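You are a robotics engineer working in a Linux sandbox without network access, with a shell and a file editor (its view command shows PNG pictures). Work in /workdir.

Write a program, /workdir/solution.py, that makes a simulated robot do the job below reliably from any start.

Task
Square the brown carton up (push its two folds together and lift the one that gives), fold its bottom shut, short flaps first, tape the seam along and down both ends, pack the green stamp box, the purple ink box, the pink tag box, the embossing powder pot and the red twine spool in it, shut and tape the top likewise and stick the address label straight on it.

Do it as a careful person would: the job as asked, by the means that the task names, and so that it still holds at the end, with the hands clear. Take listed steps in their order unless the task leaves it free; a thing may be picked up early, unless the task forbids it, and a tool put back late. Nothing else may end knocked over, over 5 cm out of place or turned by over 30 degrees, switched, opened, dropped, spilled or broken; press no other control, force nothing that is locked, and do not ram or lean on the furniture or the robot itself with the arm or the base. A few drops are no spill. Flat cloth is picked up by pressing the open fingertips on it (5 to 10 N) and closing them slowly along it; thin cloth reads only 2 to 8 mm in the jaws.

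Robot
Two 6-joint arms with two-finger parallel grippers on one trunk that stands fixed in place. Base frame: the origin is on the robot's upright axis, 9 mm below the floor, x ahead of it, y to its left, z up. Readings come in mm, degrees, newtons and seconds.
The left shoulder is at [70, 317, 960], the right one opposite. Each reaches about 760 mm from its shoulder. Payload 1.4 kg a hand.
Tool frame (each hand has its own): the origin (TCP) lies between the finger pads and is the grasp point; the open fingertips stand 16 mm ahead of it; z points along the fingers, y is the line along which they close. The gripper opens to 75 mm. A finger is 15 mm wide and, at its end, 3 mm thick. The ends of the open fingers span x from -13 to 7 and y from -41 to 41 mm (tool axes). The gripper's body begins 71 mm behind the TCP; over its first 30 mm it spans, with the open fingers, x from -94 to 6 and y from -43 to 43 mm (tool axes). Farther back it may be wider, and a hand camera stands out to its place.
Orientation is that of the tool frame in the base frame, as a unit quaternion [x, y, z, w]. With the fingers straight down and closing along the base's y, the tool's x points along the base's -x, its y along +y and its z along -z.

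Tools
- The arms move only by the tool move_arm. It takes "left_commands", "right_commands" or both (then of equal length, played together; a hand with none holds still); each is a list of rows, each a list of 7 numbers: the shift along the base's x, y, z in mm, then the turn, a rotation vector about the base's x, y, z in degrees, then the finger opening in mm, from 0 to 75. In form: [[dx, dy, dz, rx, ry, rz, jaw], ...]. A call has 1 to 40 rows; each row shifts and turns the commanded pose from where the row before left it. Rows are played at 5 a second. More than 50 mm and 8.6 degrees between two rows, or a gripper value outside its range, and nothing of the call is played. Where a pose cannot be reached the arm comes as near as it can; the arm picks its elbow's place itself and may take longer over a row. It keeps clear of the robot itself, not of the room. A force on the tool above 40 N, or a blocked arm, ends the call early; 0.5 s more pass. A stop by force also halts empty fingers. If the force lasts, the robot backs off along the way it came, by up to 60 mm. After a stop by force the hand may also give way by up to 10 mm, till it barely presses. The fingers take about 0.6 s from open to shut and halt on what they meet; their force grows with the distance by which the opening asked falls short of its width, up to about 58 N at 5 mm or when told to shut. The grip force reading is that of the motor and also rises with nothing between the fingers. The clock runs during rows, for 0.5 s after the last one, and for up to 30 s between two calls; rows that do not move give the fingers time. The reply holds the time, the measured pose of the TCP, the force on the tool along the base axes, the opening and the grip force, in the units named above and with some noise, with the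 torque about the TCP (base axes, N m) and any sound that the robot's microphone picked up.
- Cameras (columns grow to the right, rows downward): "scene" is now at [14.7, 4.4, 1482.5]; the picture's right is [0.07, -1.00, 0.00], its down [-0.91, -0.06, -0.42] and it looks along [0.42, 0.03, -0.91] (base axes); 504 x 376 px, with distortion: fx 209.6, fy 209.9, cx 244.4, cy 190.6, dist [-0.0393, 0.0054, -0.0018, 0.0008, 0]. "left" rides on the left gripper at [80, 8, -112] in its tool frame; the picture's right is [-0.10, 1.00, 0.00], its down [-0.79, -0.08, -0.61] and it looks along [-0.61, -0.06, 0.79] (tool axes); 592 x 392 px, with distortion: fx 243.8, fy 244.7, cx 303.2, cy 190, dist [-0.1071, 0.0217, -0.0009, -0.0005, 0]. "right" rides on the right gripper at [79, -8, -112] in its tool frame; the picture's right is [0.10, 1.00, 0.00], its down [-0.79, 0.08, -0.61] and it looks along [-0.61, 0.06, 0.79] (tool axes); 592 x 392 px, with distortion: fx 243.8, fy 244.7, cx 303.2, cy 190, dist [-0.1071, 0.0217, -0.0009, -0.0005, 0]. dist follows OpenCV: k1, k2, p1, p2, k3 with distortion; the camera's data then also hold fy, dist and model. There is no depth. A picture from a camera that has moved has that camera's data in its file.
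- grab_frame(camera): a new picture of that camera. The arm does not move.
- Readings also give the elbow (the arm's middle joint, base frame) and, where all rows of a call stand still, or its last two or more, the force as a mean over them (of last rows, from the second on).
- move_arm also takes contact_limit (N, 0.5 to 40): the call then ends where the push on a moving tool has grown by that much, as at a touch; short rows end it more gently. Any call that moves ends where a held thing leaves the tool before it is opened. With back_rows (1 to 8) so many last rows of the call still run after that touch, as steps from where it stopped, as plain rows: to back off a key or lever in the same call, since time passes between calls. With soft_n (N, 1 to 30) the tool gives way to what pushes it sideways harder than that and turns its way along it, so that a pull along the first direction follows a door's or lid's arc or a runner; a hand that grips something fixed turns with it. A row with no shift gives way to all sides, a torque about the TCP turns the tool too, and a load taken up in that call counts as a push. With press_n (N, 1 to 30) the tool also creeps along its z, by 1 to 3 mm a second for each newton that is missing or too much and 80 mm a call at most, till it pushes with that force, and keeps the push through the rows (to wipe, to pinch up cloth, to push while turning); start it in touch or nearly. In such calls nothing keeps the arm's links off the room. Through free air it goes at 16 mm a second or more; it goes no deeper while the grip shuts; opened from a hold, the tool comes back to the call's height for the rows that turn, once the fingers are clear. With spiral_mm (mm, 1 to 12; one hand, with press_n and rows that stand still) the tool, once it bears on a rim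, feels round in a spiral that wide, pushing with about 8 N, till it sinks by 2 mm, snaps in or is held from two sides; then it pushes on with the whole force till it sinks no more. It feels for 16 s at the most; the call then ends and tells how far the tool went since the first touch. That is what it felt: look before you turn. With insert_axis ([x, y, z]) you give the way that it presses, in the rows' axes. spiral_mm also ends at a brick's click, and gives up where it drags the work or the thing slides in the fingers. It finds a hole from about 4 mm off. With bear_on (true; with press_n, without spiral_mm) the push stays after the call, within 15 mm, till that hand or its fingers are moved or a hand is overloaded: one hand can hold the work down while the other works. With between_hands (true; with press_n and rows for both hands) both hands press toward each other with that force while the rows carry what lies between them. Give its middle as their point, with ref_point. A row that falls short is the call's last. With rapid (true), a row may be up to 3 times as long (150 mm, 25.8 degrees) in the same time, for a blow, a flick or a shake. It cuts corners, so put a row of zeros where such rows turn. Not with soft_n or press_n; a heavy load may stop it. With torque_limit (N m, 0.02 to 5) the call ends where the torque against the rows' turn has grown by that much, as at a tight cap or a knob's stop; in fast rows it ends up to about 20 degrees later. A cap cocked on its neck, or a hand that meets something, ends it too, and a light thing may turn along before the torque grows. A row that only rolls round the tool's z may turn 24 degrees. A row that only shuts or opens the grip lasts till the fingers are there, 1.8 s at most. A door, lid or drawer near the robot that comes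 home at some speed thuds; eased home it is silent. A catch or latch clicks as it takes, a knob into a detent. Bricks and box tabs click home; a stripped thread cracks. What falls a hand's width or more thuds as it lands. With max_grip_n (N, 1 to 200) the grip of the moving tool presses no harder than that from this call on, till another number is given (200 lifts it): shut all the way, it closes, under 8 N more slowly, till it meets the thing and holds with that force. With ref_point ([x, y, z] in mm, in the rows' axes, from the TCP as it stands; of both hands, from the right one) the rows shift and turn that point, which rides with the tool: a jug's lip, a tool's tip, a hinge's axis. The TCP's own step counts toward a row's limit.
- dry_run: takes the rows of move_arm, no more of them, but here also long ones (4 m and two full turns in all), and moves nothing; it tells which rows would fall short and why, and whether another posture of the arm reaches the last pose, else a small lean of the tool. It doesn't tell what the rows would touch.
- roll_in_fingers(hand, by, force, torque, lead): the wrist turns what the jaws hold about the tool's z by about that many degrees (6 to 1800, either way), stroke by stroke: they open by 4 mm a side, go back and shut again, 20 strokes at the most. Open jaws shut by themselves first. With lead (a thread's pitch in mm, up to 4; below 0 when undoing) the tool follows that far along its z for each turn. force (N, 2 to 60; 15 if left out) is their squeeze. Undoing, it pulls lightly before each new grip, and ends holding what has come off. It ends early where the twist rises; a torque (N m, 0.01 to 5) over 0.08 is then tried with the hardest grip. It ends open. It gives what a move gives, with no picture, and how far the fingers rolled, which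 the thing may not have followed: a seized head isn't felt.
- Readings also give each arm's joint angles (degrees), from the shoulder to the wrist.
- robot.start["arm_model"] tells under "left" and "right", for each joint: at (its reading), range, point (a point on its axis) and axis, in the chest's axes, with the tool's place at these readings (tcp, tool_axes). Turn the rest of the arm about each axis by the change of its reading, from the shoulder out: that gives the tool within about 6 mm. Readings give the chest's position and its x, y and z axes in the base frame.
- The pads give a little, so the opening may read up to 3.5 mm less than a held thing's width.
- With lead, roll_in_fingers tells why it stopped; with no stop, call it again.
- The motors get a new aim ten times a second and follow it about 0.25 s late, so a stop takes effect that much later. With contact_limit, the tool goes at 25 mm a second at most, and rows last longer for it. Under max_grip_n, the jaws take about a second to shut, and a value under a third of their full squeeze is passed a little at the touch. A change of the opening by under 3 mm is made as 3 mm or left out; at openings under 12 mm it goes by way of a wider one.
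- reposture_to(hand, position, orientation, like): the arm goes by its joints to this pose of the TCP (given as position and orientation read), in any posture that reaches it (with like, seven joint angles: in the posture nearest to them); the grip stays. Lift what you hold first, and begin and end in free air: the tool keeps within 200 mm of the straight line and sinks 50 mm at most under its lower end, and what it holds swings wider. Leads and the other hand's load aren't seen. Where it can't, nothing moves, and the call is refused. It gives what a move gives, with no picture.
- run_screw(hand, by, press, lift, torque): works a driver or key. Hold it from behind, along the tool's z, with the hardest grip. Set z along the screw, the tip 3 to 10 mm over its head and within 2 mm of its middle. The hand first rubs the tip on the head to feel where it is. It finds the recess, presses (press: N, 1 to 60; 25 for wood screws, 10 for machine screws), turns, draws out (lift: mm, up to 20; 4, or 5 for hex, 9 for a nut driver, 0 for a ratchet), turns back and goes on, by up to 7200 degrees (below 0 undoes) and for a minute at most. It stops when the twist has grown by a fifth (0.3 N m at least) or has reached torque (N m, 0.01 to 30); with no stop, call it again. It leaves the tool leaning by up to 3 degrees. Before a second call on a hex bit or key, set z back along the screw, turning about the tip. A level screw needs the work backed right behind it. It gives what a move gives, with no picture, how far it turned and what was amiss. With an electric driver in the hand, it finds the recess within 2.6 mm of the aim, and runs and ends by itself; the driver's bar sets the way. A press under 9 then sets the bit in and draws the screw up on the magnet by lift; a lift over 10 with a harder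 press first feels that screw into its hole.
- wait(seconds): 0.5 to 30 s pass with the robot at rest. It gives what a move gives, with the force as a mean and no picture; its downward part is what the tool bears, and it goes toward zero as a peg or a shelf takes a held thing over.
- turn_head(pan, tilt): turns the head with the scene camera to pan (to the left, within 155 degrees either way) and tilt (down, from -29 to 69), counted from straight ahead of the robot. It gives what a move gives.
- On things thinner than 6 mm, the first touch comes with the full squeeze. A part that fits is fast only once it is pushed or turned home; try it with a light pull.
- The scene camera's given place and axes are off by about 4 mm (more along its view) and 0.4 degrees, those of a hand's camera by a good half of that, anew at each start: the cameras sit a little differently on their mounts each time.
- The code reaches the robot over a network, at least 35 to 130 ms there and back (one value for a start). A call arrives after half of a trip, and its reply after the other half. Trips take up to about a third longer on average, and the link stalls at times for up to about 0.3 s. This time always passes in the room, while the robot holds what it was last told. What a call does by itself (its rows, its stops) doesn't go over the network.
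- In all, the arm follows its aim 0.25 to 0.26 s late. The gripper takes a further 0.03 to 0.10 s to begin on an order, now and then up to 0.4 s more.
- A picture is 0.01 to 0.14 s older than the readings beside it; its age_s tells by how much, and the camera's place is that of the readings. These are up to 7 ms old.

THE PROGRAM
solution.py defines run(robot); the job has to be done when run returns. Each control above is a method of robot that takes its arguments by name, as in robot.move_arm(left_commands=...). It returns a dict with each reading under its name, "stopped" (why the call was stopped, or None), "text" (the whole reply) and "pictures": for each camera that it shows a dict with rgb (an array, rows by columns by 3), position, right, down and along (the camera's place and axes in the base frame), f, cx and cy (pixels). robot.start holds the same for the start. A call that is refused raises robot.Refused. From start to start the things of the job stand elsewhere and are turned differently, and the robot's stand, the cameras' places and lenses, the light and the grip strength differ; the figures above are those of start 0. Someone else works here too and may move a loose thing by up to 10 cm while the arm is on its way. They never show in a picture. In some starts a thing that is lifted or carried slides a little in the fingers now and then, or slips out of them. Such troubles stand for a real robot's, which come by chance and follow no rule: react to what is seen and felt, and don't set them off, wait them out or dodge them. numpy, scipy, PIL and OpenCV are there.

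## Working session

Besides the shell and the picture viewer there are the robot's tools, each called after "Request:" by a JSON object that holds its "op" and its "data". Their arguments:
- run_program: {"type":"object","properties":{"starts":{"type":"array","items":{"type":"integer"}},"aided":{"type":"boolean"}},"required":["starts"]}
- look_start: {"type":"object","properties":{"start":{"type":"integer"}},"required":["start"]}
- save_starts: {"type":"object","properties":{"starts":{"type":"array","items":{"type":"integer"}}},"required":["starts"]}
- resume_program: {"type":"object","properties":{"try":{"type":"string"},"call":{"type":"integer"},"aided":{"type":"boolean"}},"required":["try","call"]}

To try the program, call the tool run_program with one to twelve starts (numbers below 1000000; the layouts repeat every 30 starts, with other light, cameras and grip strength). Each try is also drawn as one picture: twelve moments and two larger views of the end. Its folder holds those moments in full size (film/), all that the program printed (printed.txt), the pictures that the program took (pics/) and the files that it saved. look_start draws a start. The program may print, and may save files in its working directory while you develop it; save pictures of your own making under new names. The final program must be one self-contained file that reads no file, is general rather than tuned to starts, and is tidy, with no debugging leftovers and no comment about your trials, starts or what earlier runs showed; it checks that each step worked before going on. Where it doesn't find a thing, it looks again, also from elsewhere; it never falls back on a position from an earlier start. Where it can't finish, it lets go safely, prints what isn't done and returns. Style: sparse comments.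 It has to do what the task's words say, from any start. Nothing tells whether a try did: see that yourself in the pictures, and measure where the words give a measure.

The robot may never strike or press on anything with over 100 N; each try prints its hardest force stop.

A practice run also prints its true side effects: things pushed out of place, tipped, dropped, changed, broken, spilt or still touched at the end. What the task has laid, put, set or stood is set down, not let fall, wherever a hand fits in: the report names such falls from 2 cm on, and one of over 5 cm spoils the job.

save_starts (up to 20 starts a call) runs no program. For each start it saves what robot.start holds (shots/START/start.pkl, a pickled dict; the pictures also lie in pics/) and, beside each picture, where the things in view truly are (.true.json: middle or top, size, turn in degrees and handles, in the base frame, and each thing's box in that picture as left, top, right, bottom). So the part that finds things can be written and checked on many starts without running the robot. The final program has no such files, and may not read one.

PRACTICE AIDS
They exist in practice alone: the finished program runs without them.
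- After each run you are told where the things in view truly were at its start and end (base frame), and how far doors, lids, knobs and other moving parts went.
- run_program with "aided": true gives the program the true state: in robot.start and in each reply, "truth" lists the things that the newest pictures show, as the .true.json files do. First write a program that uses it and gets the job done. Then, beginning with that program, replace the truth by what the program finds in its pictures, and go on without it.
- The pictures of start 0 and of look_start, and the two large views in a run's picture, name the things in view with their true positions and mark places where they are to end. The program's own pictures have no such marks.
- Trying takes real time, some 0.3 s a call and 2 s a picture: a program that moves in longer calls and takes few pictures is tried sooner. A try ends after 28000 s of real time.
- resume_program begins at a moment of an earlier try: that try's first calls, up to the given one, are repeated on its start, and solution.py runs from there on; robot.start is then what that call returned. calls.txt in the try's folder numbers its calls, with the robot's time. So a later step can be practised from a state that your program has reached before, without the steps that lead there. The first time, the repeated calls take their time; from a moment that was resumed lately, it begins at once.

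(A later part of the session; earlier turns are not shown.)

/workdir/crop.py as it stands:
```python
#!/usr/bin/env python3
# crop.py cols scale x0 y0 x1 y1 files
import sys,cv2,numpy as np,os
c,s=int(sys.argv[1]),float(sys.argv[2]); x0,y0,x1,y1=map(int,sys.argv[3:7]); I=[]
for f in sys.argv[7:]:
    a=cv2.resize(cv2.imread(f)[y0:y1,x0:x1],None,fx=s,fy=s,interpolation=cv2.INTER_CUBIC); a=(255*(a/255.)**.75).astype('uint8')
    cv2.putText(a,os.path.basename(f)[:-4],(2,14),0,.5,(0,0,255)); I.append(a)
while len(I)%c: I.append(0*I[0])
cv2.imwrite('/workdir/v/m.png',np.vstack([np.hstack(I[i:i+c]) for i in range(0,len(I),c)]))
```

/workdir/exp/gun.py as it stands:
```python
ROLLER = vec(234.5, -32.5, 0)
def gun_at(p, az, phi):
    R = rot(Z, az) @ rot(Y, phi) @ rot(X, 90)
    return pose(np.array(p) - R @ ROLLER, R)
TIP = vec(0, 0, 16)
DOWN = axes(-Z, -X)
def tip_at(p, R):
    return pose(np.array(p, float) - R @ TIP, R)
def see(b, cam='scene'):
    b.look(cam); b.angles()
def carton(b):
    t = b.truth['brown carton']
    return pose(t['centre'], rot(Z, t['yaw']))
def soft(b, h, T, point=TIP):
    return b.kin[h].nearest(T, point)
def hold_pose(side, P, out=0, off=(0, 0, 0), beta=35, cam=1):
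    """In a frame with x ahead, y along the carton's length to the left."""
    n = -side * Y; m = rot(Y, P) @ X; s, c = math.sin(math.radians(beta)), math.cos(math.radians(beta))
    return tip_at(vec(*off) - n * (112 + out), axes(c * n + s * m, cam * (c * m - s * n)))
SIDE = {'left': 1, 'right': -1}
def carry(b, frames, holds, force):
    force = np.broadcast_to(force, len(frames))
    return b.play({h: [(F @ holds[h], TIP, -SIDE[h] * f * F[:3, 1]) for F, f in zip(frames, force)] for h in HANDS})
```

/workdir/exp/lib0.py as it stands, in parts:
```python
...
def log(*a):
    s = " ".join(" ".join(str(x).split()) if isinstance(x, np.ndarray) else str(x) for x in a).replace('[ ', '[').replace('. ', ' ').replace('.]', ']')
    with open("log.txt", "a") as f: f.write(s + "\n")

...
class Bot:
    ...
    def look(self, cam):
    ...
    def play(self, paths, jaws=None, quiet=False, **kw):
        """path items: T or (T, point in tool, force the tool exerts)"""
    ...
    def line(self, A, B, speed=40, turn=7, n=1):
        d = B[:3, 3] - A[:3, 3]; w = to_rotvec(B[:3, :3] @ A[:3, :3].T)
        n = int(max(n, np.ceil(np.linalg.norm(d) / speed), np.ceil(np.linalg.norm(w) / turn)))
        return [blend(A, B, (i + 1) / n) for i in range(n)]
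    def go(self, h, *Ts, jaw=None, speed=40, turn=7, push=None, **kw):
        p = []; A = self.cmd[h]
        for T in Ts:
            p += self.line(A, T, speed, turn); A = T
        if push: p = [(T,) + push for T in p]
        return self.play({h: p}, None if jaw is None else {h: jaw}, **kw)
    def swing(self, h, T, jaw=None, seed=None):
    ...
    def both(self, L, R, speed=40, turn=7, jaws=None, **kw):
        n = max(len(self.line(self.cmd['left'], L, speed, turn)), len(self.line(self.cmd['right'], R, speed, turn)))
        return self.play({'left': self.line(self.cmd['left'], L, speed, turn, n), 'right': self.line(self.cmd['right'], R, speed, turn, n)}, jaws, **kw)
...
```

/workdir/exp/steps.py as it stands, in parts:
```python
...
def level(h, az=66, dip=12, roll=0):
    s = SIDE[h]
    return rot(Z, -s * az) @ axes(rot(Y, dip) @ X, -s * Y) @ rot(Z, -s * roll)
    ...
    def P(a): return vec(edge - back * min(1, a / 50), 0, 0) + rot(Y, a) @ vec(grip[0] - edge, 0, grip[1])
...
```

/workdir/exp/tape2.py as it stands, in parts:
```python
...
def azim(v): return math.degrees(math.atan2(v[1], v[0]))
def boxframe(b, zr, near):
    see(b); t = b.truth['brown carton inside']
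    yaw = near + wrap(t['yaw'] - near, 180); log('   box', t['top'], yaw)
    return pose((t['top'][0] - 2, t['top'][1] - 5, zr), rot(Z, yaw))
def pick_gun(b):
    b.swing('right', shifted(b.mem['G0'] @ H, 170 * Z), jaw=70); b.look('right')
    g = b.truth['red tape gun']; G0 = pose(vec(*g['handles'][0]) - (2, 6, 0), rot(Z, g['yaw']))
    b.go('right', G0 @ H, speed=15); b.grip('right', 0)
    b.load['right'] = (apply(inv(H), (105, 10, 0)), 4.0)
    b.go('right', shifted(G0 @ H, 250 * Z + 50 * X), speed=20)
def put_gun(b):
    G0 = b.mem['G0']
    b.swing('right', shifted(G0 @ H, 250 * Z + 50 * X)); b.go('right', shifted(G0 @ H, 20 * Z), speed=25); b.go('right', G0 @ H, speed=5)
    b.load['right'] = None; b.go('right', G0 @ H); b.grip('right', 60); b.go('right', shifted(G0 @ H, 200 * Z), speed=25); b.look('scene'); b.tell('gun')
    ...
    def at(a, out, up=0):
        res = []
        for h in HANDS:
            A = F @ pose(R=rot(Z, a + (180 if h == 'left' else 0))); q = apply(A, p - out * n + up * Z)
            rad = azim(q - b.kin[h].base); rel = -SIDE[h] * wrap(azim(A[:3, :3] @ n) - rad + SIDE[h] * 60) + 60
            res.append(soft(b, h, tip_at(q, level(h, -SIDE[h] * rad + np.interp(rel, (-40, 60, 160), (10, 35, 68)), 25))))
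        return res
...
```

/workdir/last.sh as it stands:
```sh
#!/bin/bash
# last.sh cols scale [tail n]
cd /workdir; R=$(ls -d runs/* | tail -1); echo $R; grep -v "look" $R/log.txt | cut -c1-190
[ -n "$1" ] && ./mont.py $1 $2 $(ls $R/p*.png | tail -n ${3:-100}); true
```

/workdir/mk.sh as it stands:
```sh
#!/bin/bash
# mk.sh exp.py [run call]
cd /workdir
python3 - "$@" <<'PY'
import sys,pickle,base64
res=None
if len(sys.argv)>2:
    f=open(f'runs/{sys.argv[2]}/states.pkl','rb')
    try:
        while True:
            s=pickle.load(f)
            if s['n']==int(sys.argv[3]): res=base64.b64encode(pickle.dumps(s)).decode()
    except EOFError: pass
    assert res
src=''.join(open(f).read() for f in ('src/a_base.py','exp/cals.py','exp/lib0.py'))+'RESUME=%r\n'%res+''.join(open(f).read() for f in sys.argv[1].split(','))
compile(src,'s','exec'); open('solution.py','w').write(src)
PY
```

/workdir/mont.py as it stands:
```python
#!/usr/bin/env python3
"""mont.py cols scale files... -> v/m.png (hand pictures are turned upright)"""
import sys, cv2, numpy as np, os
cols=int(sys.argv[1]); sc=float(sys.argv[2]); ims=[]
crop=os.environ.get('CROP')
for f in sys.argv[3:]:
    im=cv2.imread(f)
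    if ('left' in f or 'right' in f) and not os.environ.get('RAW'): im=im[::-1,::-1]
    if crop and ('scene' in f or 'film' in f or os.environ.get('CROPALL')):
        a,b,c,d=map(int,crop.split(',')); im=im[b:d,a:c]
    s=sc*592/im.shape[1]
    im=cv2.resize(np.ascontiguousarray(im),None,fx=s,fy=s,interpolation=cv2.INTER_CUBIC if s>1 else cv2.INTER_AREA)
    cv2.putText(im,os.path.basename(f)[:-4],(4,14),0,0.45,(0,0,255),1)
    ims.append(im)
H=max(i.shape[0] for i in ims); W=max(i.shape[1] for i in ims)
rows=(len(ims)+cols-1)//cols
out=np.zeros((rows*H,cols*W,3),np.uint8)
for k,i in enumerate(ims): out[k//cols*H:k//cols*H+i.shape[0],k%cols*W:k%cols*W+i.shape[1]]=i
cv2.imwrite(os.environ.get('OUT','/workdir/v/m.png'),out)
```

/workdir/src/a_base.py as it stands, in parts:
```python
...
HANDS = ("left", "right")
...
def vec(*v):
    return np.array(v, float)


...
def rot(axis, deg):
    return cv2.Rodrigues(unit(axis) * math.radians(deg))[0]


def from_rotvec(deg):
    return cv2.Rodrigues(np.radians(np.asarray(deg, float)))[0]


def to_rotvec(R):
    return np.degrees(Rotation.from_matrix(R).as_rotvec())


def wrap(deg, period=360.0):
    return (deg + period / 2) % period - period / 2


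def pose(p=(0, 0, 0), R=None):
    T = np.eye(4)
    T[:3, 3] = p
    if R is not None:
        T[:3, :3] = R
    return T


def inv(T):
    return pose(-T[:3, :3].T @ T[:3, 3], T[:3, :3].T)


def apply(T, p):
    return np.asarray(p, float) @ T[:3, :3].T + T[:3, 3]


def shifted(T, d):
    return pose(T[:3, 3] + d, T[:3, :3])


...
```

View /workdir/v/m.png

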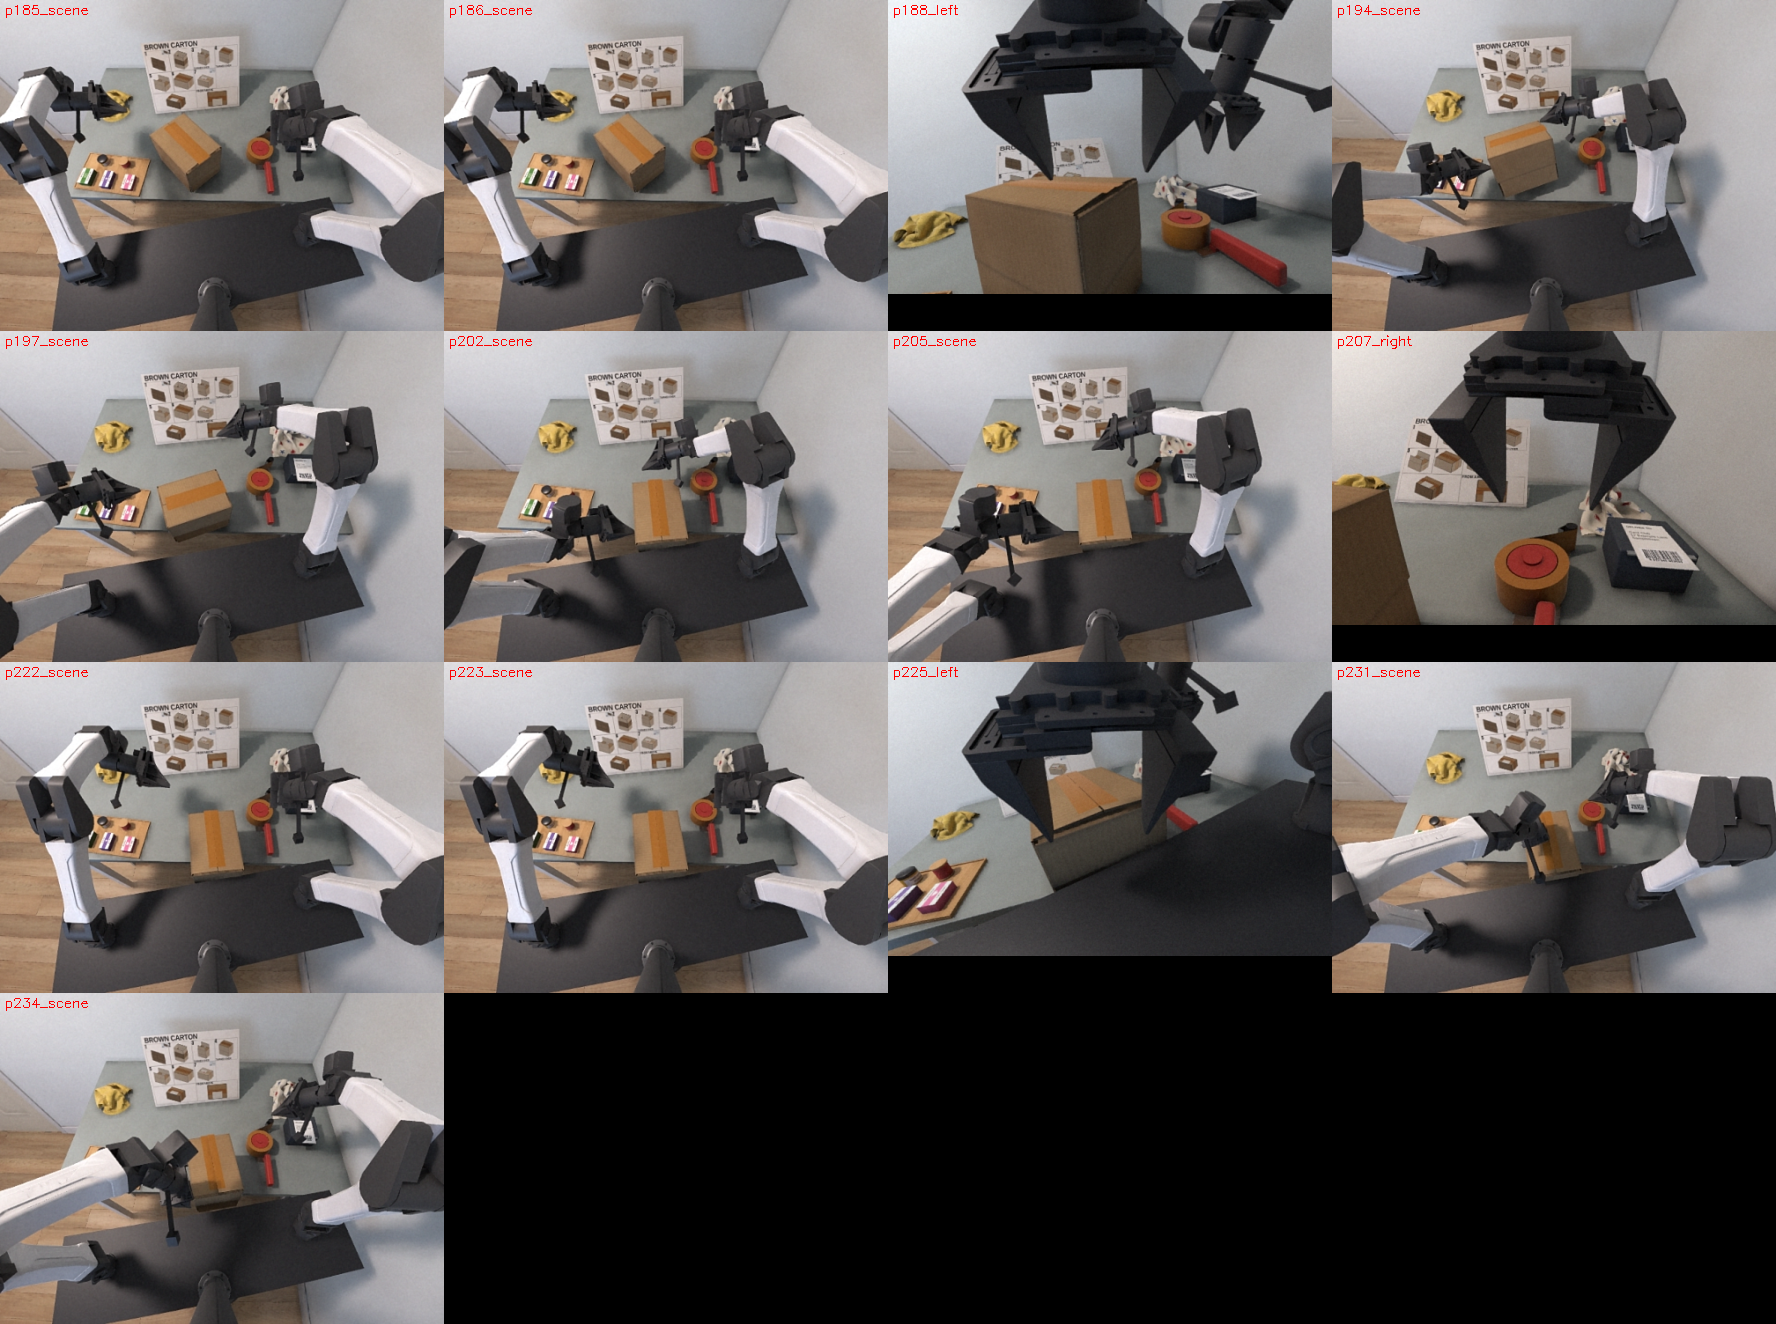

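```bash
cd /workdir && cp runs/037_start9/p235_left.png /tmp/r37.png; cp runs/038_start9/p218_left.png /tmp/r38.png; ./crop.py 2 3.5 70 195 320 392 runs/039_start9/p188_left.png /tmp/r37.png /tmp/r38.png
```

```text
(no output)
```

View /workdir/v/m.png

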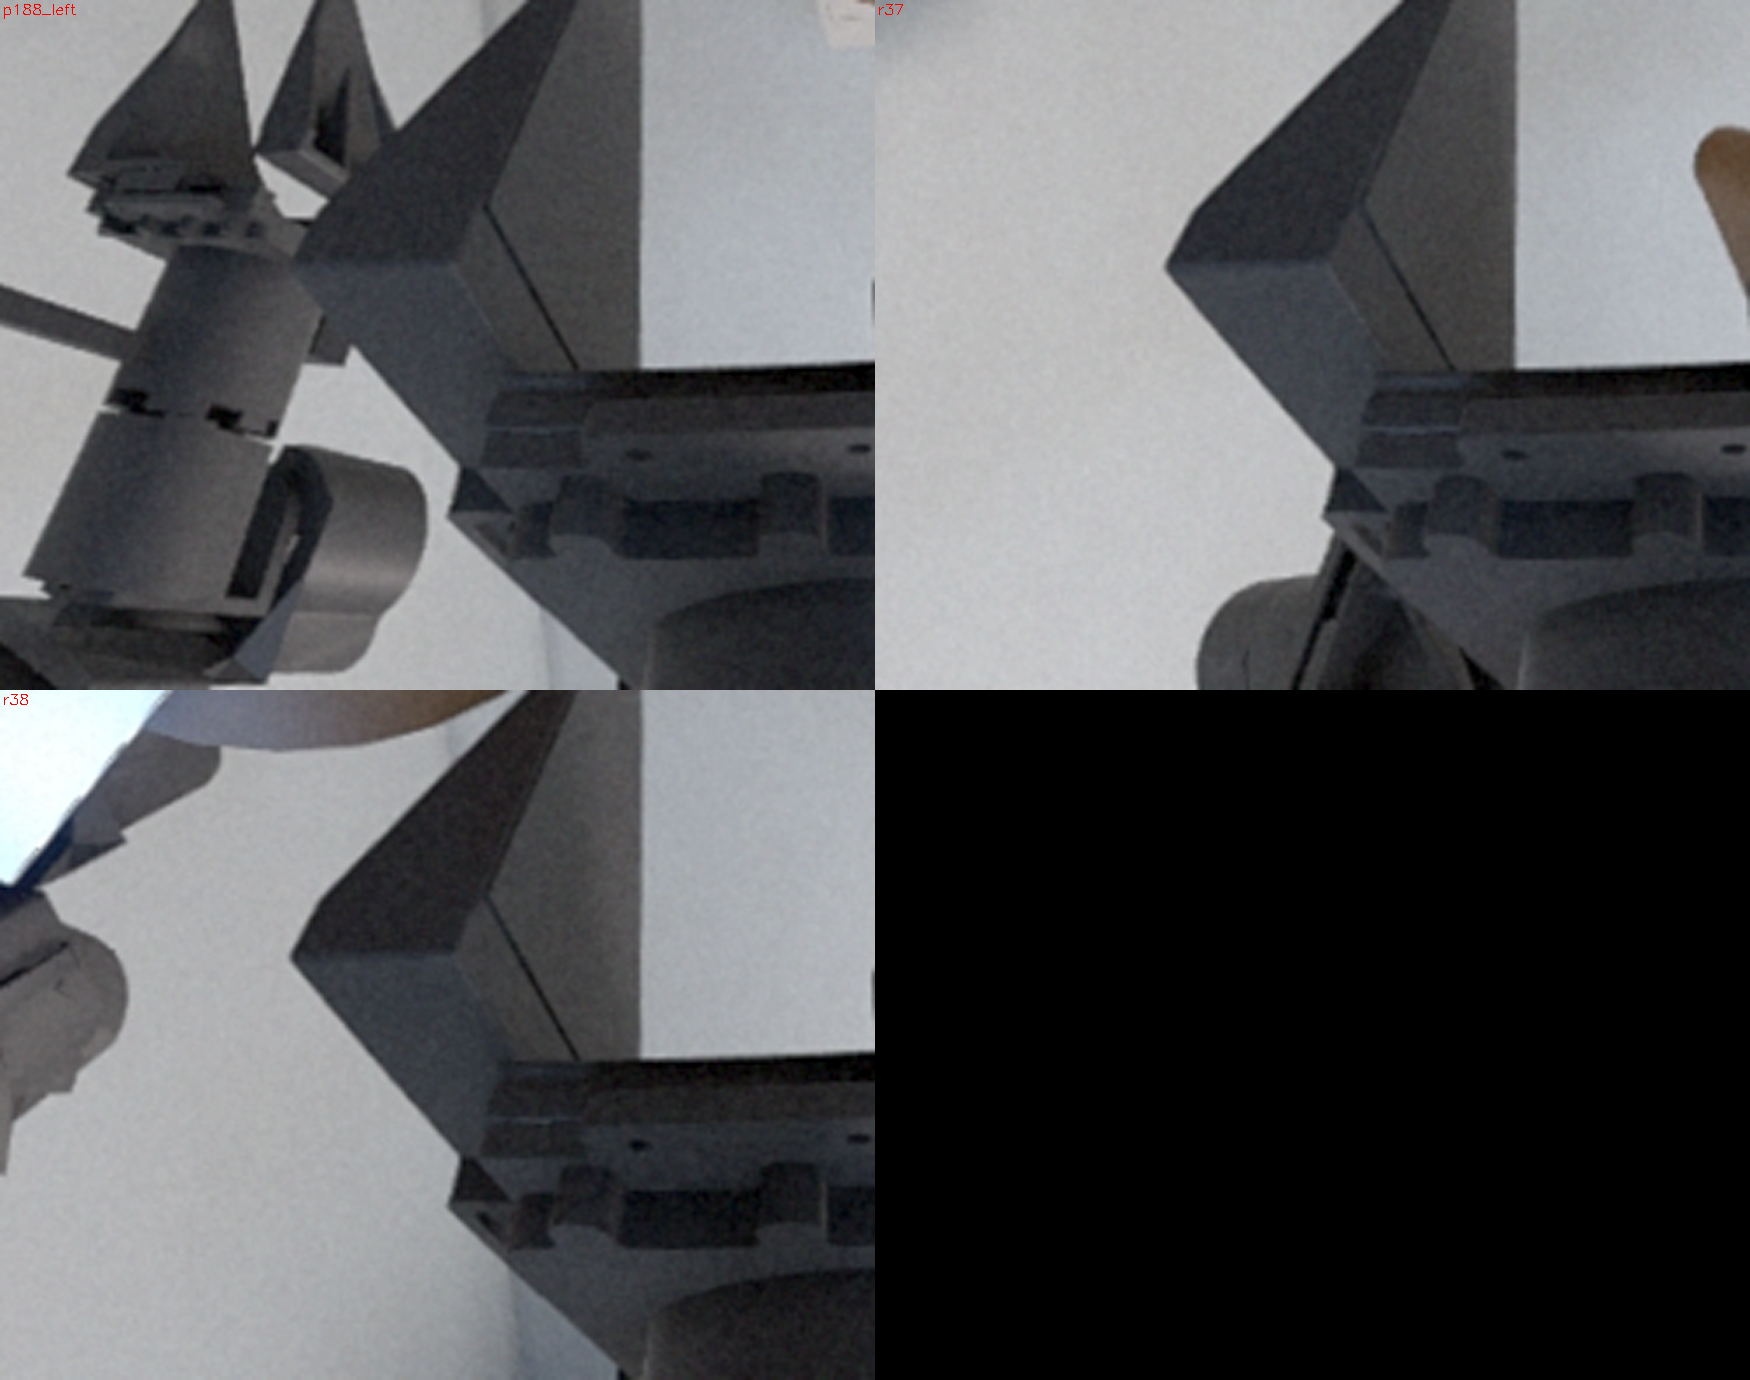

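```bash
cd /workdir && sed -i "s/a=cv2.resize(cv2.imread(f)\[y0/a=cv2.imread(f); a=a[::-1,::-1] if a.shape[1]==592 else a; a=cv2.resize(a[y0/" crop.py && ./crop.py 2 3 70 195 340 330 runs/039_start9/p188_left.png /tmp/r37.png; grep -n "BB=" runs/039_start9/log.txt | cut -c1-100 | head -5; python3 -c "
import cv2,numpy as np
a=cv2.imread('v/m.png'); b=[cv2.resize(cv2.imread(f)[y:y+90,x:x+120],None,fx=4.5,fy=4.5,interpolation=cv2.INTER_CUBIC) for f,x,y in (('runs/039_start9/p186_scene.png',150,120),('runs/036_start9/p219_scene.png',150,120),('runs/039_start9/p223_scene.png',185,160))]
cv2.imwrite('v/m.png',np.vstack([a,np.hstack(b)]))"
```

```text
41:       BB=86 BT=1 BW=90 FB=87 LB=89 LW=89 ([473.0, -44.0, 867.0], 32.0, 90)
45:       BB=86 BT=1 BW=90 FB=87 LB=89 LT=1 LW=89 ([457.0, -55.0, 867.0], 38.0, 90)
50:       BB=86 BT=1 BW=90 FB=87 LB=89 LT=1 LW=89 RB=89 RT=0 ([482.0, 30.0, 855.0], 101.0, 64)
52:       BB=86 BT=1 BW=90 FB=87 FT=0 LB=89 LT=1 LW=89 RB=89 ([407.0, 16.0, 867.0], 100.0, 90)
57:       BB=86 BW=90 FB=87 FT=0 LB=89 LT=1 LW=89 RB=89 RW=89 ([280.0, 20.0, 867.0], 176.0, 90)
```

View /workdir/v/m.png

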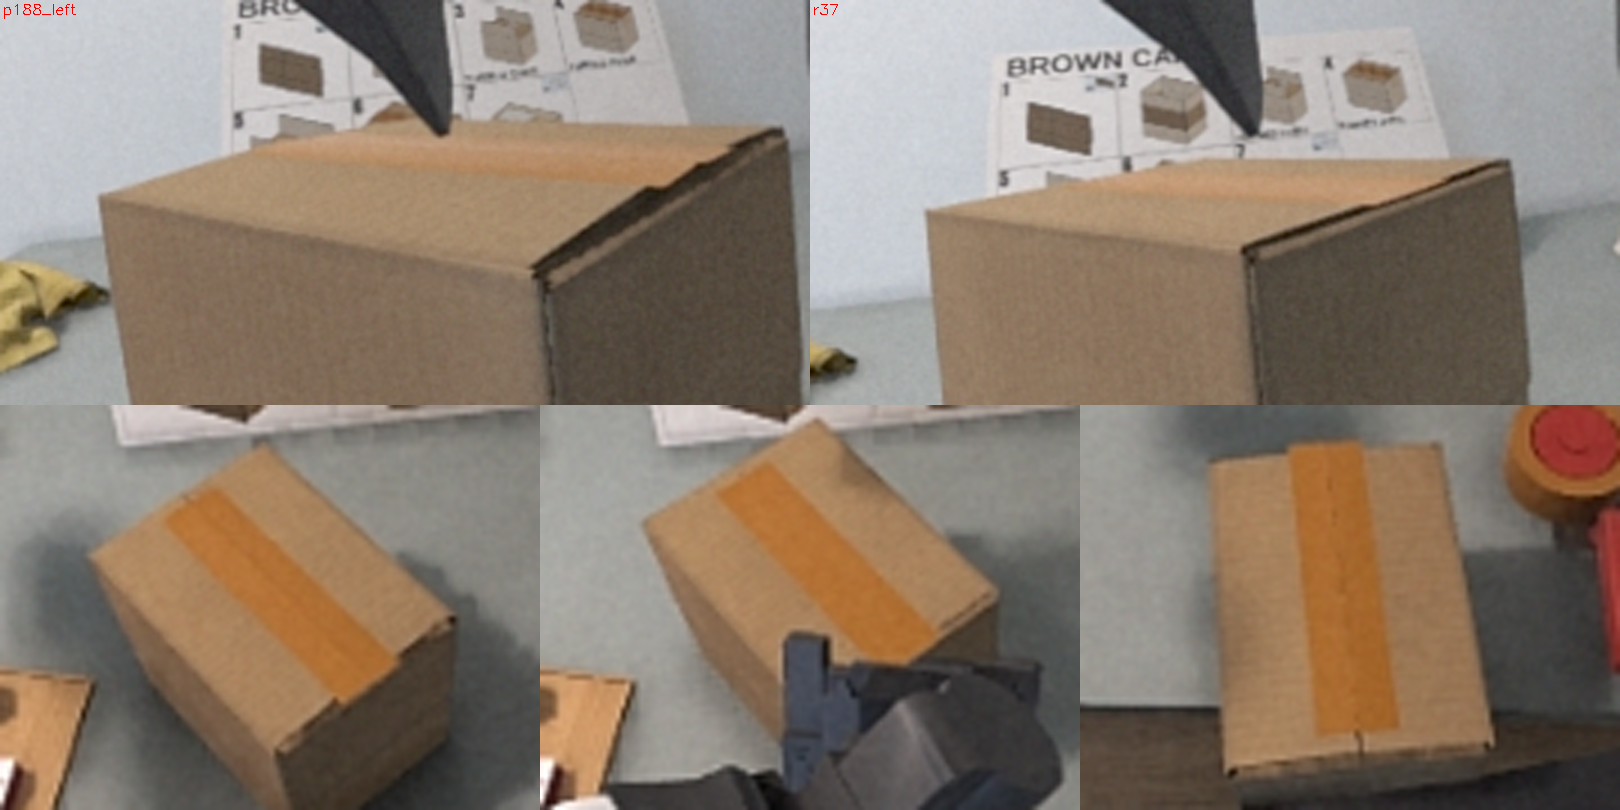

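```bash
cd /workdir
cat >> exp/tape2.py <<'E'
def true_gun(b):
    g = b.truth['red tape gun']; h = vec(*g['handles'][0]); c = vec(*g['centre'])
    G = b.at('right') @ inv(H)
    def res(p):
        T = pose(p[:3], from_rotvec(p[3:]) @ G[:3, :3])
        return np.r_[p[:3] - h, apply(T, (93.3, 17.3, 0)) - c, wrap(azim(T[:3, 0]) - g['yaw']), math.degrees(math.acos(T[2, 2])) - g['tilt']]
    p = least_squares(res, np.r_[h, 0, 0, 0]).x
    return pose(p[:3], from_rotvec(p[3:]) @ G[:3, :3])
def true_roller(b):
    b.look('scene'); t = b.truth['brown carton inside']; T = true_gun(b)
    D = inv(b.at('right') @ inv(H)) @ T
    log('      TRUE roller', apply(inv(pose(vec(*t['top']) + 8 * Z, rot(Z, 30 + wrap(t['yaw'] - 30, 180)))) @ T, ROLLER), 'box', t['top'], t['yaw'], 'gun off', D[:3, 3], to_rotvec(D[:3, :3]))
E
cat > exp/e33.py <<'E'
def run(robot):
    b = Bot(robot, 9)
    F = pose((440, 1, 917), rot(Z, 30)); U = F[:3, 0]
    def G(u, z, phi, v=0): return gun_at(apply(F, (u, v, z)), 30, phi) @ H
    def brace(out, z=-25, v=0): return soft(b, 'left', tip_at(apply(F, (109 + out, v, z)), level('left', 95, 15)))
    true_roller(b)
    b.go('right', G(-98, 12, 38), speed=4, push=(tip, -7 * Z), quiet=True); true_roller(b)
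    b.go('right', G(-98, 22, 38), G(-135, 15, 35), speed=10, quiet=True)
    for v in (-24, -20, -16, -12, -8, -4, 0):
        b.both(brace(4, v=v), G(-128, -8, 30, v), speed=10, quiet=True)
        fs = (0, 0, 2, 4, 7, 7)
        b.play({'right': [(G(-120, -8, 30, v), tip, f * U) for f in fs], 'left': [(brace(0, v=v), TIP, -f * U) for f in fs]}, quiet=True); true_roller(b)
        b.play({'right': [(G(-120, -8, 30, v), tip, f * U) for f in fs[::-2]], 'left': [(brace(0, v=v), TIP, -f * U) for f in fs[::-2]]}, quiet=True)
E
./mk.sh exp/gun.py,exp/steps.py,exp/tape2.py,exp/e33.py 039_start9 171 && OMP_NUM_THREADS=1 python3 fake.py 9
```

```text
(no output)
```

Request:
{"op": "resume_program", "data": {"try": "039_start9", "call": 171, "aided": true}}

```text
start 9: the program ran to its end; ended at 275 s after 32 calls; force stops 0; side effects: tape gun is still touched; picture: runs/040_start9/film.png
truly, at the start (base frame, mm): brown carton middle [471.0, 29.0, 742.0], turned -91.0 degrees; green stamp box middle [448.0, 426.0, 762.0], turned -21.0 degrees; brown carton inside top [426.0, 30.0, 819.0], turned -91.0 degrees; purple ink box middle [417.0, 344.0, 760.0], turned -21.0 degrees; pink tag box middle [385.0, 259.0, 758.0], turned -21.0 degrees; embossing powder pot middle [510.0, 358.0, 766.0], turned -21.0 degrees; red twine spool middle [476.0, 269.0, 767.0], turned -21.0 degrees; address label middle [432.0, -468.0, 816.0], turned -102.0 degrees; red tape gun middle [393.0, -287.0, 770.0], turned -11.0 degrees; label feeder middle [458.0, -474.0, 778.0], turned -102.0 degrees; brown carton right bottom flap middle [382.0, -150.0, 745.0], turned to -0.0 degrees (shut 90.0, open 0.0); brown carton back bottom flap middle [379.0, -119.0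, 752.0], turned to 0.0 degrees (shut 90.0, open 0.0); order goods board middle [449.0, 327.0, 746.0], turned -21.0 degrees; brown carton back wall middle [468.0, -121.0, 752.0], turned to 178.0 degrees (shut 90.0, open 0.0); brown carton back top flap middle [556.0, -123.0, 752.0], turned to 0.0 degrees (shut 90.0, open 0.0)
truly, at the end (base frame, mm): brown carton inside top [436.0, 8.0, 912.0], turned 32.0 degrees; purple ink box middle [412.0, 361.0, 760.0], turned -17.0 degrees; pink tag box middle [386.0, 275.0, 758.0], turned -17.0 degrees; red twine spool middle [476.0, 290.0, 767.0], turned -17.0 degrees; address label middle [432.0, -468.0, 816.0], turned -102.0 degrees; red tape gun middle [248.0, -110.0, 1027.0], turned 32.0 degrees; brown carton back bottom flap middle [416.0, 41.0, 920.0], turned to 86.5 degrees (shut 90.0, open 0.0); brown carton front bottom flap middle [457.0, -25.0, 920.0], turned to 87.0 degrees (shut 90.0, open 0.0); brown carton back wall middle [396.0, 74.0, 867.0], turned to 90.3 degrees (shut 90.0, open 0.0); brown carton back top flap middle [396.0, 73.0, 778.0], turned to 1.0 degrees (shut 90.0, open 0.0); brown carton front top flap middle [477.0, -57.0, 778.0], turned to -0.0 degrees (shut 90.0, open 0.0); brown carton left bottom flap middle [378.0, -28.0, 914.0], turned to 89.5 degrees (shut 90.0, open 0.0); brown carton left wall middle [346.0, -48.0, 867.0], turned to 89.7 degrees (shut 90.0, open 0.0); brown carton left top flap middle [347.0, -48.0, 782.0], turned to 1.3 degrees (shut 90.0, open 0.0); carton leaflet middle [832.0, -58.0, 873.0], turned -93.0 degrees; order goods board middle [445.0, 347.0, 746.0], turned -17.0 degrees
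truly, parts that move: brown carton right bottom flap turns from 90 (shut) to 0 (open) degrees: -0 at the start, -0 to 90 on the way, 89.5 at the end; brown carton back bottom flap turns from 90 (shut) to 0 (open) degrees: 0 at the start, 0 to 86.5 on the way, 86.5 at the end; brown carton back wall turns from 90 (shut) to 0 (open) degrees: 178 at the start, 90.1 to 178 on the way, 90.3 at the end; brown carton back top flap turns from 90 (shut) to 0 (open) degrees: 0 at the start, 0 to 2.8 on the way, 1 at the end; brown carton left bottom flap turns from 90 (shut) to 0 (open) degrees: 87 at the start, 87 to 90 on the way, 89.5 at the end; brown carton left wall turns from 90 (shut) to 0 (open) degrees: 89.3 at the start, 89.3 to 89.9 on the way, 89.7 at the end; brown carton front bottom flap turns from 90 (shut) to 0 (open) degrees: 44.2 at the start, 44.2 to 90.3 on the way, 87 at the end; brown carton left top flap turns from 90 (shut) to 0 (open) degrees: 1.4 at the start, 1.3 to 1.4 on the way, 1.3 at the end
```

```bash
cd /workdir && ./last.sh; ./crop.py 3 3 150 110 290 240 runs/040_start9/p*.png
```

```text
runs/040_start9
      TRUE roller [-85.4 -1.9 16.1] box [433.0, 7.0, 912.0] 30.0 gun off [-9.3 2.9 0.6] [-0.8 2.5 1.8]
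   EXTRA {'heard': 'rip'}
      TRUE roller [-98.1 -1.5 14.6] box [433.0, 7.0, 912.0] 30.0 gun off [-9.1 2.8 0.9] [-0.8 2.5 1.1]
      TRUE roller [-113 -28.1 6.8] box [437.0, 8.0, 912.0] 31.0 gun off [-6 0 1.6] [-0.3 2 0.1]
      TRUE roller [-112.8 -23.3 8 ] box [437.0, 8.0, 912.0] 31.0 gun off [-6.2 0.2 1.8] [-0.3 2.1 0.2]
      TRUE roller [-112.1 -20.2 8 ] box [436.0, 8.0, 912.0] 31.0 gun off [-6.2 0.3 1.3] [-0.3 2 0.1]
      TRUE roller [-113.8 -15.3 6 ] box [438.0, 8.0, 912.0] 31.0 gun off [-6.6 0.8 1.4] [-0.3 2.4 -0.5]
   EXTRA {'heard': 'rip'}
      TRUE roller [-120.4 -12 -2.9] box [437.0, 9.0, 912.0] 32.0 gun off [-7.1 0.7 1.5] [-0.2 1.9 -0.4]
      TRUE roller [-120.5 -8.2 -4.8] box [438.0, 9.0, 912.0] 32.0 gun off [-6.6 0.4 1.3] [-0.5 2 -0.8]
      TRUE roller [-120.1 -3.5 -2.6] box [437.0, 9.0, 912.0] 32.0 gun off [-7.1 0.5 1.2] [-0.8 2.2 -0.5]
```

View /workdir/v/m.png

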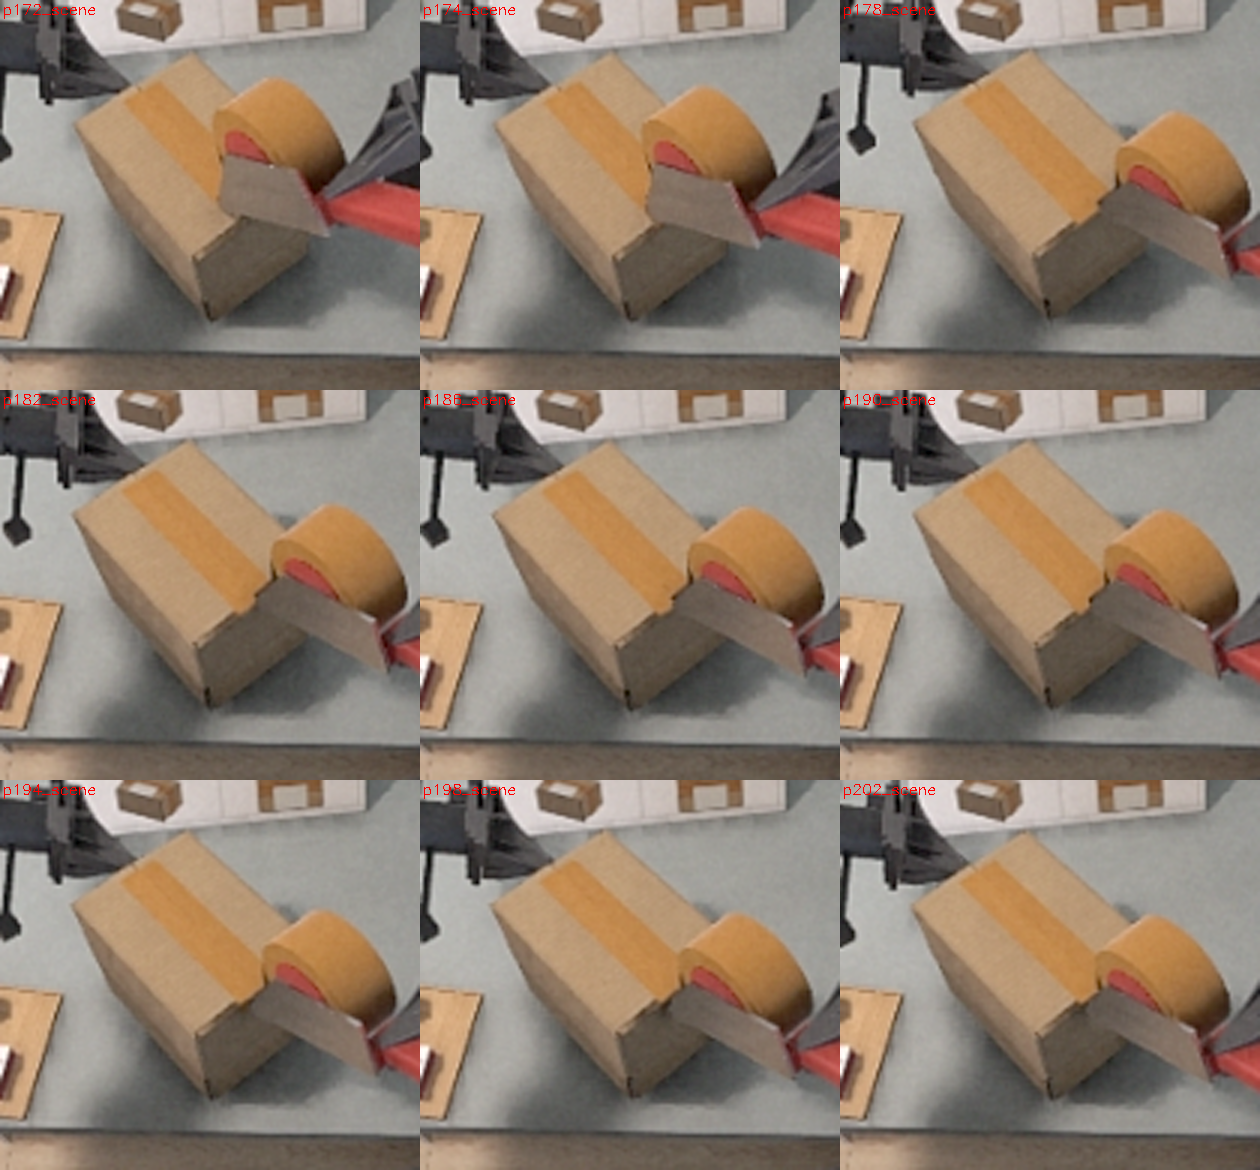

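```bash
cd /workdir
cat >> exp/tape2.py <<'E'
FAKE = False
def slide2(b, A, B, half, z, force=5):
    """A, B: frames whose y axis joins the hands."""
    def at(F, out, up=0):
        res = []
        for h in HANDS:
            q = apply(F, (0, SIDE[h] * (half + 2 + out), z + up)); rad = -SIDE[h] * azim(q - b.kin[h].base)
            n = 90 - SIDE[h] * azim(F[:3, 0])
            res.append(soft(b, h, tip_at(q, level(h, rad + np.interp(n - rad, (-10, 55, 125), (12, 32, 68)), 14))))
        return res
    def sq(Ff): b.play({h: [(at(F, 0)[i], TIP, -SIDE[h] * f * F[:3, 1]) for F, f in Ff] for i, h in enumerate(HANDS)})
    b.both(*at(A, 50, 80), jaws={'left': 0, 'right': 0}, quiet=True); b.both(*at(A, 20), speed=20, quiet=True); b.both(*at(A, 0), speed=5, quiet=True)
    sq([(A, f) for f in np.linspace(0, force, 4)] + [(F, force) for F in b.line(shifted(A, 3 * Z), shifted(B, 3 * Z), 10, 3.2)] + [(B, f) for f in np.linspace(force, 0, 4)])
    b.both(*at(B, 30), speed=10, quiet=True); b.both(*at(B, 50, 80), quiet=True)
def spin(b, F, by, end, to=(470, 0), z=-30):
    A = F @ pose(R=rot(Z, -90 if end else 0)); A = A if A[0, 0] > 0 else A @ pose(R=rot(Z, 180))
    B = pose((*to, F[2, 3]), rot(Z, by) @ A[:3, :3])
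    slide2(b, A, B, 108 if end else 78.5, z)
    G = pose(B[:3, 3], rot(Z, by) @ F[:3, :3])
    return G if b.robot.__class__.__name__ == 'R' else boxframe(b, F[2, 3], azim(G[:3, 0]))
def wall(b, F):
    U = F[:3, 0]; az = azim(U)
    def G(u, z, phi, v=0): return gun_at(apply(F, (u, v, z)), az, phi) @ H
    def brace(out, z=-25, v=0): return soft(b, 'left', tip_at(apply(F, (109 + out, v, z)), level('left', 125 - az, 15)))
    def roll(P): b.play({'right': [(G(-120, z, p), tip, f * U) for z, p, f in P], 'left': [(brace(0), TIP, -f * U) for z, p, f in P]}, quiet=True); log('   wall', P[-1])
    b.both(brace(4), G(-128, -25, 30), speed=10, quiet=True)
    roll([(-25, 30, f) for f in (0, 0, 2, 4, 7, 7)]); true_roller(b)
    roll([(z, 30, 7) for z in np.linspace(-25, -8, 6)])
    for z0 in (-8, -32, -44, -56): roll([(z, 30, 7) for z in np.arange(z0, min(z0 - 12, -32), -4) - 4])
    true_roller(b)
    roll([(-68, p, 5) for p in np.linspace(30, 56, 9)] + [(-68, 56, 2), (-68, 56, 0)])
    b.go('right', G(-145, -60, 50), G(-135, 50, 45), speed=15, quiet=True)
    b.go('left', brace(30), brace(40, 100, 120), quiet=True)
def top(b, F, u0):
    U = F[:3, 0]; az = azim(U)
    def G(u, z, phi, v=0): return gun_at(apply(F, (u, v, z)), az, phi) @ H
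    def brace(out, z=-25, v=0): return soft(b, 'left', tip_at(apply(F, (109 + out, v, z)), level('left', 125 - az, 15)))
    b.swing('left', brace(40, 60, 150)); b.go('left', brace(25), quiet=True)
    b.go('right', shifted(b.cmd['right'], (1050 - b.cmd['right'][2, 3]) * Z), quiet=True); b.swing('right', G(u0, 60, 40)); b.go('right', G(u0, 20, 42), speed=15, quiet=True)
    b.go('right', G(u0, 12, 42), G(-100, 12, 38), speed=6, push=(tip, -8 * Z), quiet=True); true_roller(b)
    b.go('right', G(-100, 22, 38), G(-135, 15, 35), speed=10, quiet=True)
E
cat > exp/e34.py <<'E'
def run(robot):
    b = Bot(robot, 9); _p = b.play; b.play = lambda *a, **k: _p(*a, **dict(k, quiet=True))
    F = pose((436, 3, 917), rot(Z, 31))
    wall(b, F); put_gun(b); F = boxframe(b, 917, 30)
    F = spin(b, F, -62 - azim(F[:3, 0]), False); F = spin(b, F, -152 - azim(F[:3, 0]), True) @ pose(R=rot(Z, 180))
    if robot.__class__.__name__ == 'R': b.truth['red tape gun'] = dict(handles=[[298, -286, 770]], yaw=-11, n=0)
    pick_gun(b); top(b, F, -50); wall(b, F); put_gun(b)
    if robot.__class__.__name__ != 'R': F = boxframe(b, 917, 30)
    F = spin(b, F, 90 - azim(F[:3, 0]), True)
E
./mk.sh exp/gun.py,exp/steps.py,exp/tape2.py,exp/e34.py 040_start9 203 && OMP_NUM_THREADS=1 python3 fake.py 9
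```

```text
UNREACHABLE right [ 223.4 -148.1 1189.6] [ 48.2 -13.4  66.5  89.   97.8  11.5] 5.616280216417849 0
```

Request:
{"op": "resume_program", "data": {"try": "040_start9", "call": 203, "aided": true}}

```text
start 9: the program ran to its end; ended at 402 s after 72 calls; force stops 0; side effects: none; picture: runs/041_start9/film.png
truly, at the start (base frame, mm): brown carton middle [471.0, 29.0, 742.0], turned -91.0 degrees; green stamp box middle [448.0, 426.0, 762.0], turned -21.0 degrees; brown carton inside top [426.0, 30.0, 819.0], turned -91.0 degrees; purple ink box middle [417.0, 344.0, 760.0], turned -21.0 degrees; pink tag box middle [385.0, 259.0, 758.0], turned -21.0 degrees; embossing powder pot middle [510.0, 358.0, 766.0], turned -21.0 degrees; red twine spool middle [476.0, 269.0, 767.0], turned -21.0 degrees; address label middle [432.0, -468.0, 816.0], turned -102.0 degrees; red tape gun middle [393.0, -287.0, 770.0], turned -11.0 degrees; label feeder middle [458.0, -474.0, 778.0], turned -102.0 degrees; brown carton right bottom flap middle [382.0, -150.0, 745.0], turned to -0.0 degrees (shut 90.0, open 0.0); brown carton back bottom flap middle [379.0, -119.0, 752.0], turned to 0.0 degrees (shut 90.0, open 0.0); order goods board middle [449.0, 327.0, 746.0], turned -21.0 degrees; brown carton back wall middle [468.0, -121.0, 752.0], turned to 178.0 degrees (shut 90.0, open 0.0); brown carton back top flap middle [556.0, -123.0, 752.0], turned to 0.0 degrees (shut 90.0, open 0.0)
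truly, at the end (base frame, mm): brown carton middle [401.0, 8.0, 867.0], turned -90.0 degrees; green stamp box middle [438.0, 445.0, 762.0], turned -17.0 degrees; brown carton inside top [478.0, 9.0, 912.0], turned -90.0 degrees; purple ink box middle [412.0, 361.0, 760.0], turned -17.0 degrees; pink tag box middle [386.0, 275.0, 758.0], turned -17.0 degrees; embossing powder pot middle [504.0, 381.0, 766.0], turned -17.0 degrees; red twine spool middle [476.0, 290.0, 767.0], turned -17.0 degrees; address label middle [432.0, -468.0, 816.0], turned -102.0 degrees; brown carton left bottom flap middle [478.0, 77.0, 914.0], turned to 89.5 degrees (shut 90.0, open 0.0); brown carton right bottom flap middle [479.0, -60.0, 914.0], turned to 89.5 degrees (shut 90.0, open 0.0); brown carton right wall middle [479.0, -99.0, 867.0], turned to 89.7 degrees (shut 90.0, open 0.0); brown carton front bottom flap middle [440.0, 8.0, 920.0], turned to 86.9 degrees (shut 90.0, open 0.0); brown carton back bottom flap middle [517.0, 8.0, 920.0], turned to 86.5 degrees (shut 90.0, open 0.0); brown carton right top flap middle [479.0, -99.0, 782.0], turned to -0.0 degrees (shut 90.0, open 0.0); brown carton back wall middle [555.0, 8.0, 867.0], turned to 90.3 degrees (shut 90.0, open 0.0); red tape gun middle [396.0, -282.0, 770.0], turned -10.0 degrees
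truly, parts that move: brown carton right bottom flap turns from 90 (shut) to 0 (open) degrees: -0 at the start, -0 to 89.5 on the way, 89.5 at the end; brown carton back bottom flap turns from 90 (shut) to 0 (open) degrees: 0 at the start, 0 to 86.6 on the way, 86.5 at the end; brown carton back wall turns from 90 (shut) to 0 (open) degrees: 178 at the start, 90.3 to 178 on the way, 90.3 at the end; brown carton back top flap turns from 90 (shut) to 0 (open) degrees: 0 at the start, 0 to 2.4 on the way, 0 at the end; brown carton right wall turns from 90 (shut) to 0 (open) degrees: 89.5 at the start, 89.5 to 89.7 on the way, 89.7 at the end; brown carton right top flap turns from 90 (shut) to 0 (open) degrees: -0 at the start, -0 to -0 on the way, -0 at the end; brown carton front bottom flap turns from 90 (shut) to 0 (open) degrees: 87 at the start, 86.9 to 87 on the way, 86.9 at the end; brown carton front top flap turns from 90 (shut) to 0 (open) degrees: -0.2 at the start, -0.2 to 0.7 on the way, 0.7 at the end
UNREACHABLE right [ 257.8 -146.6 1081.8] [ -0.    1.2 110.8  84.4  20.1   8.4] 1.068468612523077 0
UNREACHABLE right [ 268.4 -138.9 1077.4] [  2.7   4.4 106.2  84.4  25.7  20.3] 1.074361127712379 0
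```

```bash
cd /workdir && ./last.sh | sed 's/gun off.*//' | grep -v BB= | cut -c1-150; ./crop.py 5 2.2 150 95 310 240 runs/041_start9/p*scene.png
```

```text
runs/041_start9
   EXTRA {'heard': 'rip'}
   wall (-25, 30, 7)
      TRUE roller [-120.8 -0.1 -22.4] box [432.0, 10.0, 912.0] 34.0 
   wall (np.float64(-8.0), 30, 7)
   wall (np.int64(-32), 30, 7)
   wall (np.int64(-44), 30, 7)
   EXTRA {'heard': 'rip'}
   wall (np.int64(-56), 30, 7)
   wall (np.int64(-68), 30, 7)
      TRUE roller [-114.9 1.5 -70.5] box [431.0, 6.0, 921.0] 34.0 
   EXTRA {'heard': 'snap'}
   wall (-68, 56, 0)
      red tape gun {'centre': [396.0, -283.0, 770.0], 'size': [307.0, 125.0, 58.0], 'yaw': -11.0, 'tilt': 0, 'foot_top_z': [741.0, 799.0], 'handles': 
   box [436.0, 12.0, 912.0] 34.0
   box [468.0, 21.0, 912.0] -52.0
   box [478.0, 12.0, 912.0] -144.0
   EXTRA {'heard': 'rip, rip'}
      TRUE roller [-98.5 2.9 12.6] box [472.0, 9.0, 916.0] -144.0 
UNREACHABLE right [257.8 -146.6 1081.8] [-0 1.2 110.8 84.4 20.1 8.4] 1.068468612523077 0
   EXTRA {'heard': 'rip'}
   wall (-25, 30, 7)
      TRUE roller [-122.2 2.4 -21.6] box [476.0, 14.0, 912.0] -141.0 
   wall (np.float64(-8.0), 30, 7)
   wall (np.int64(-32), 30, 7)
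   wall (np.int64(-44), 30, 7)
   EXTRA {'heard': 'rip'}
   wall (np.int64(-56), 30, 7)
   wall (np.int64(-68), 30, 7)
      TRUE roller [-116.8 -1.6 -68.7] box [475.0, 11.0, 918.0] -142.0 
   EXTRA {'heard': 'snap'}
   wall (-68, 56, 0)
UNREACHABLE right [268.4 -138.9 1077.4] [2.7 4.4 106.2 84.4 25.7 20.3] 1.074361127712379 0
      red tape gun {'centre': [396.0, -282.0, 770.0], 'size': [307.0, 125.0, 58.0], 'yaw': -10.0, 'tilt': 0, 'foot_top_z': [741.0, 799.0], 'handles': 
   box [484.0, 19.0, 912.0] 39.0
   box [478.0, 9.0, 912.0] 90.0
```

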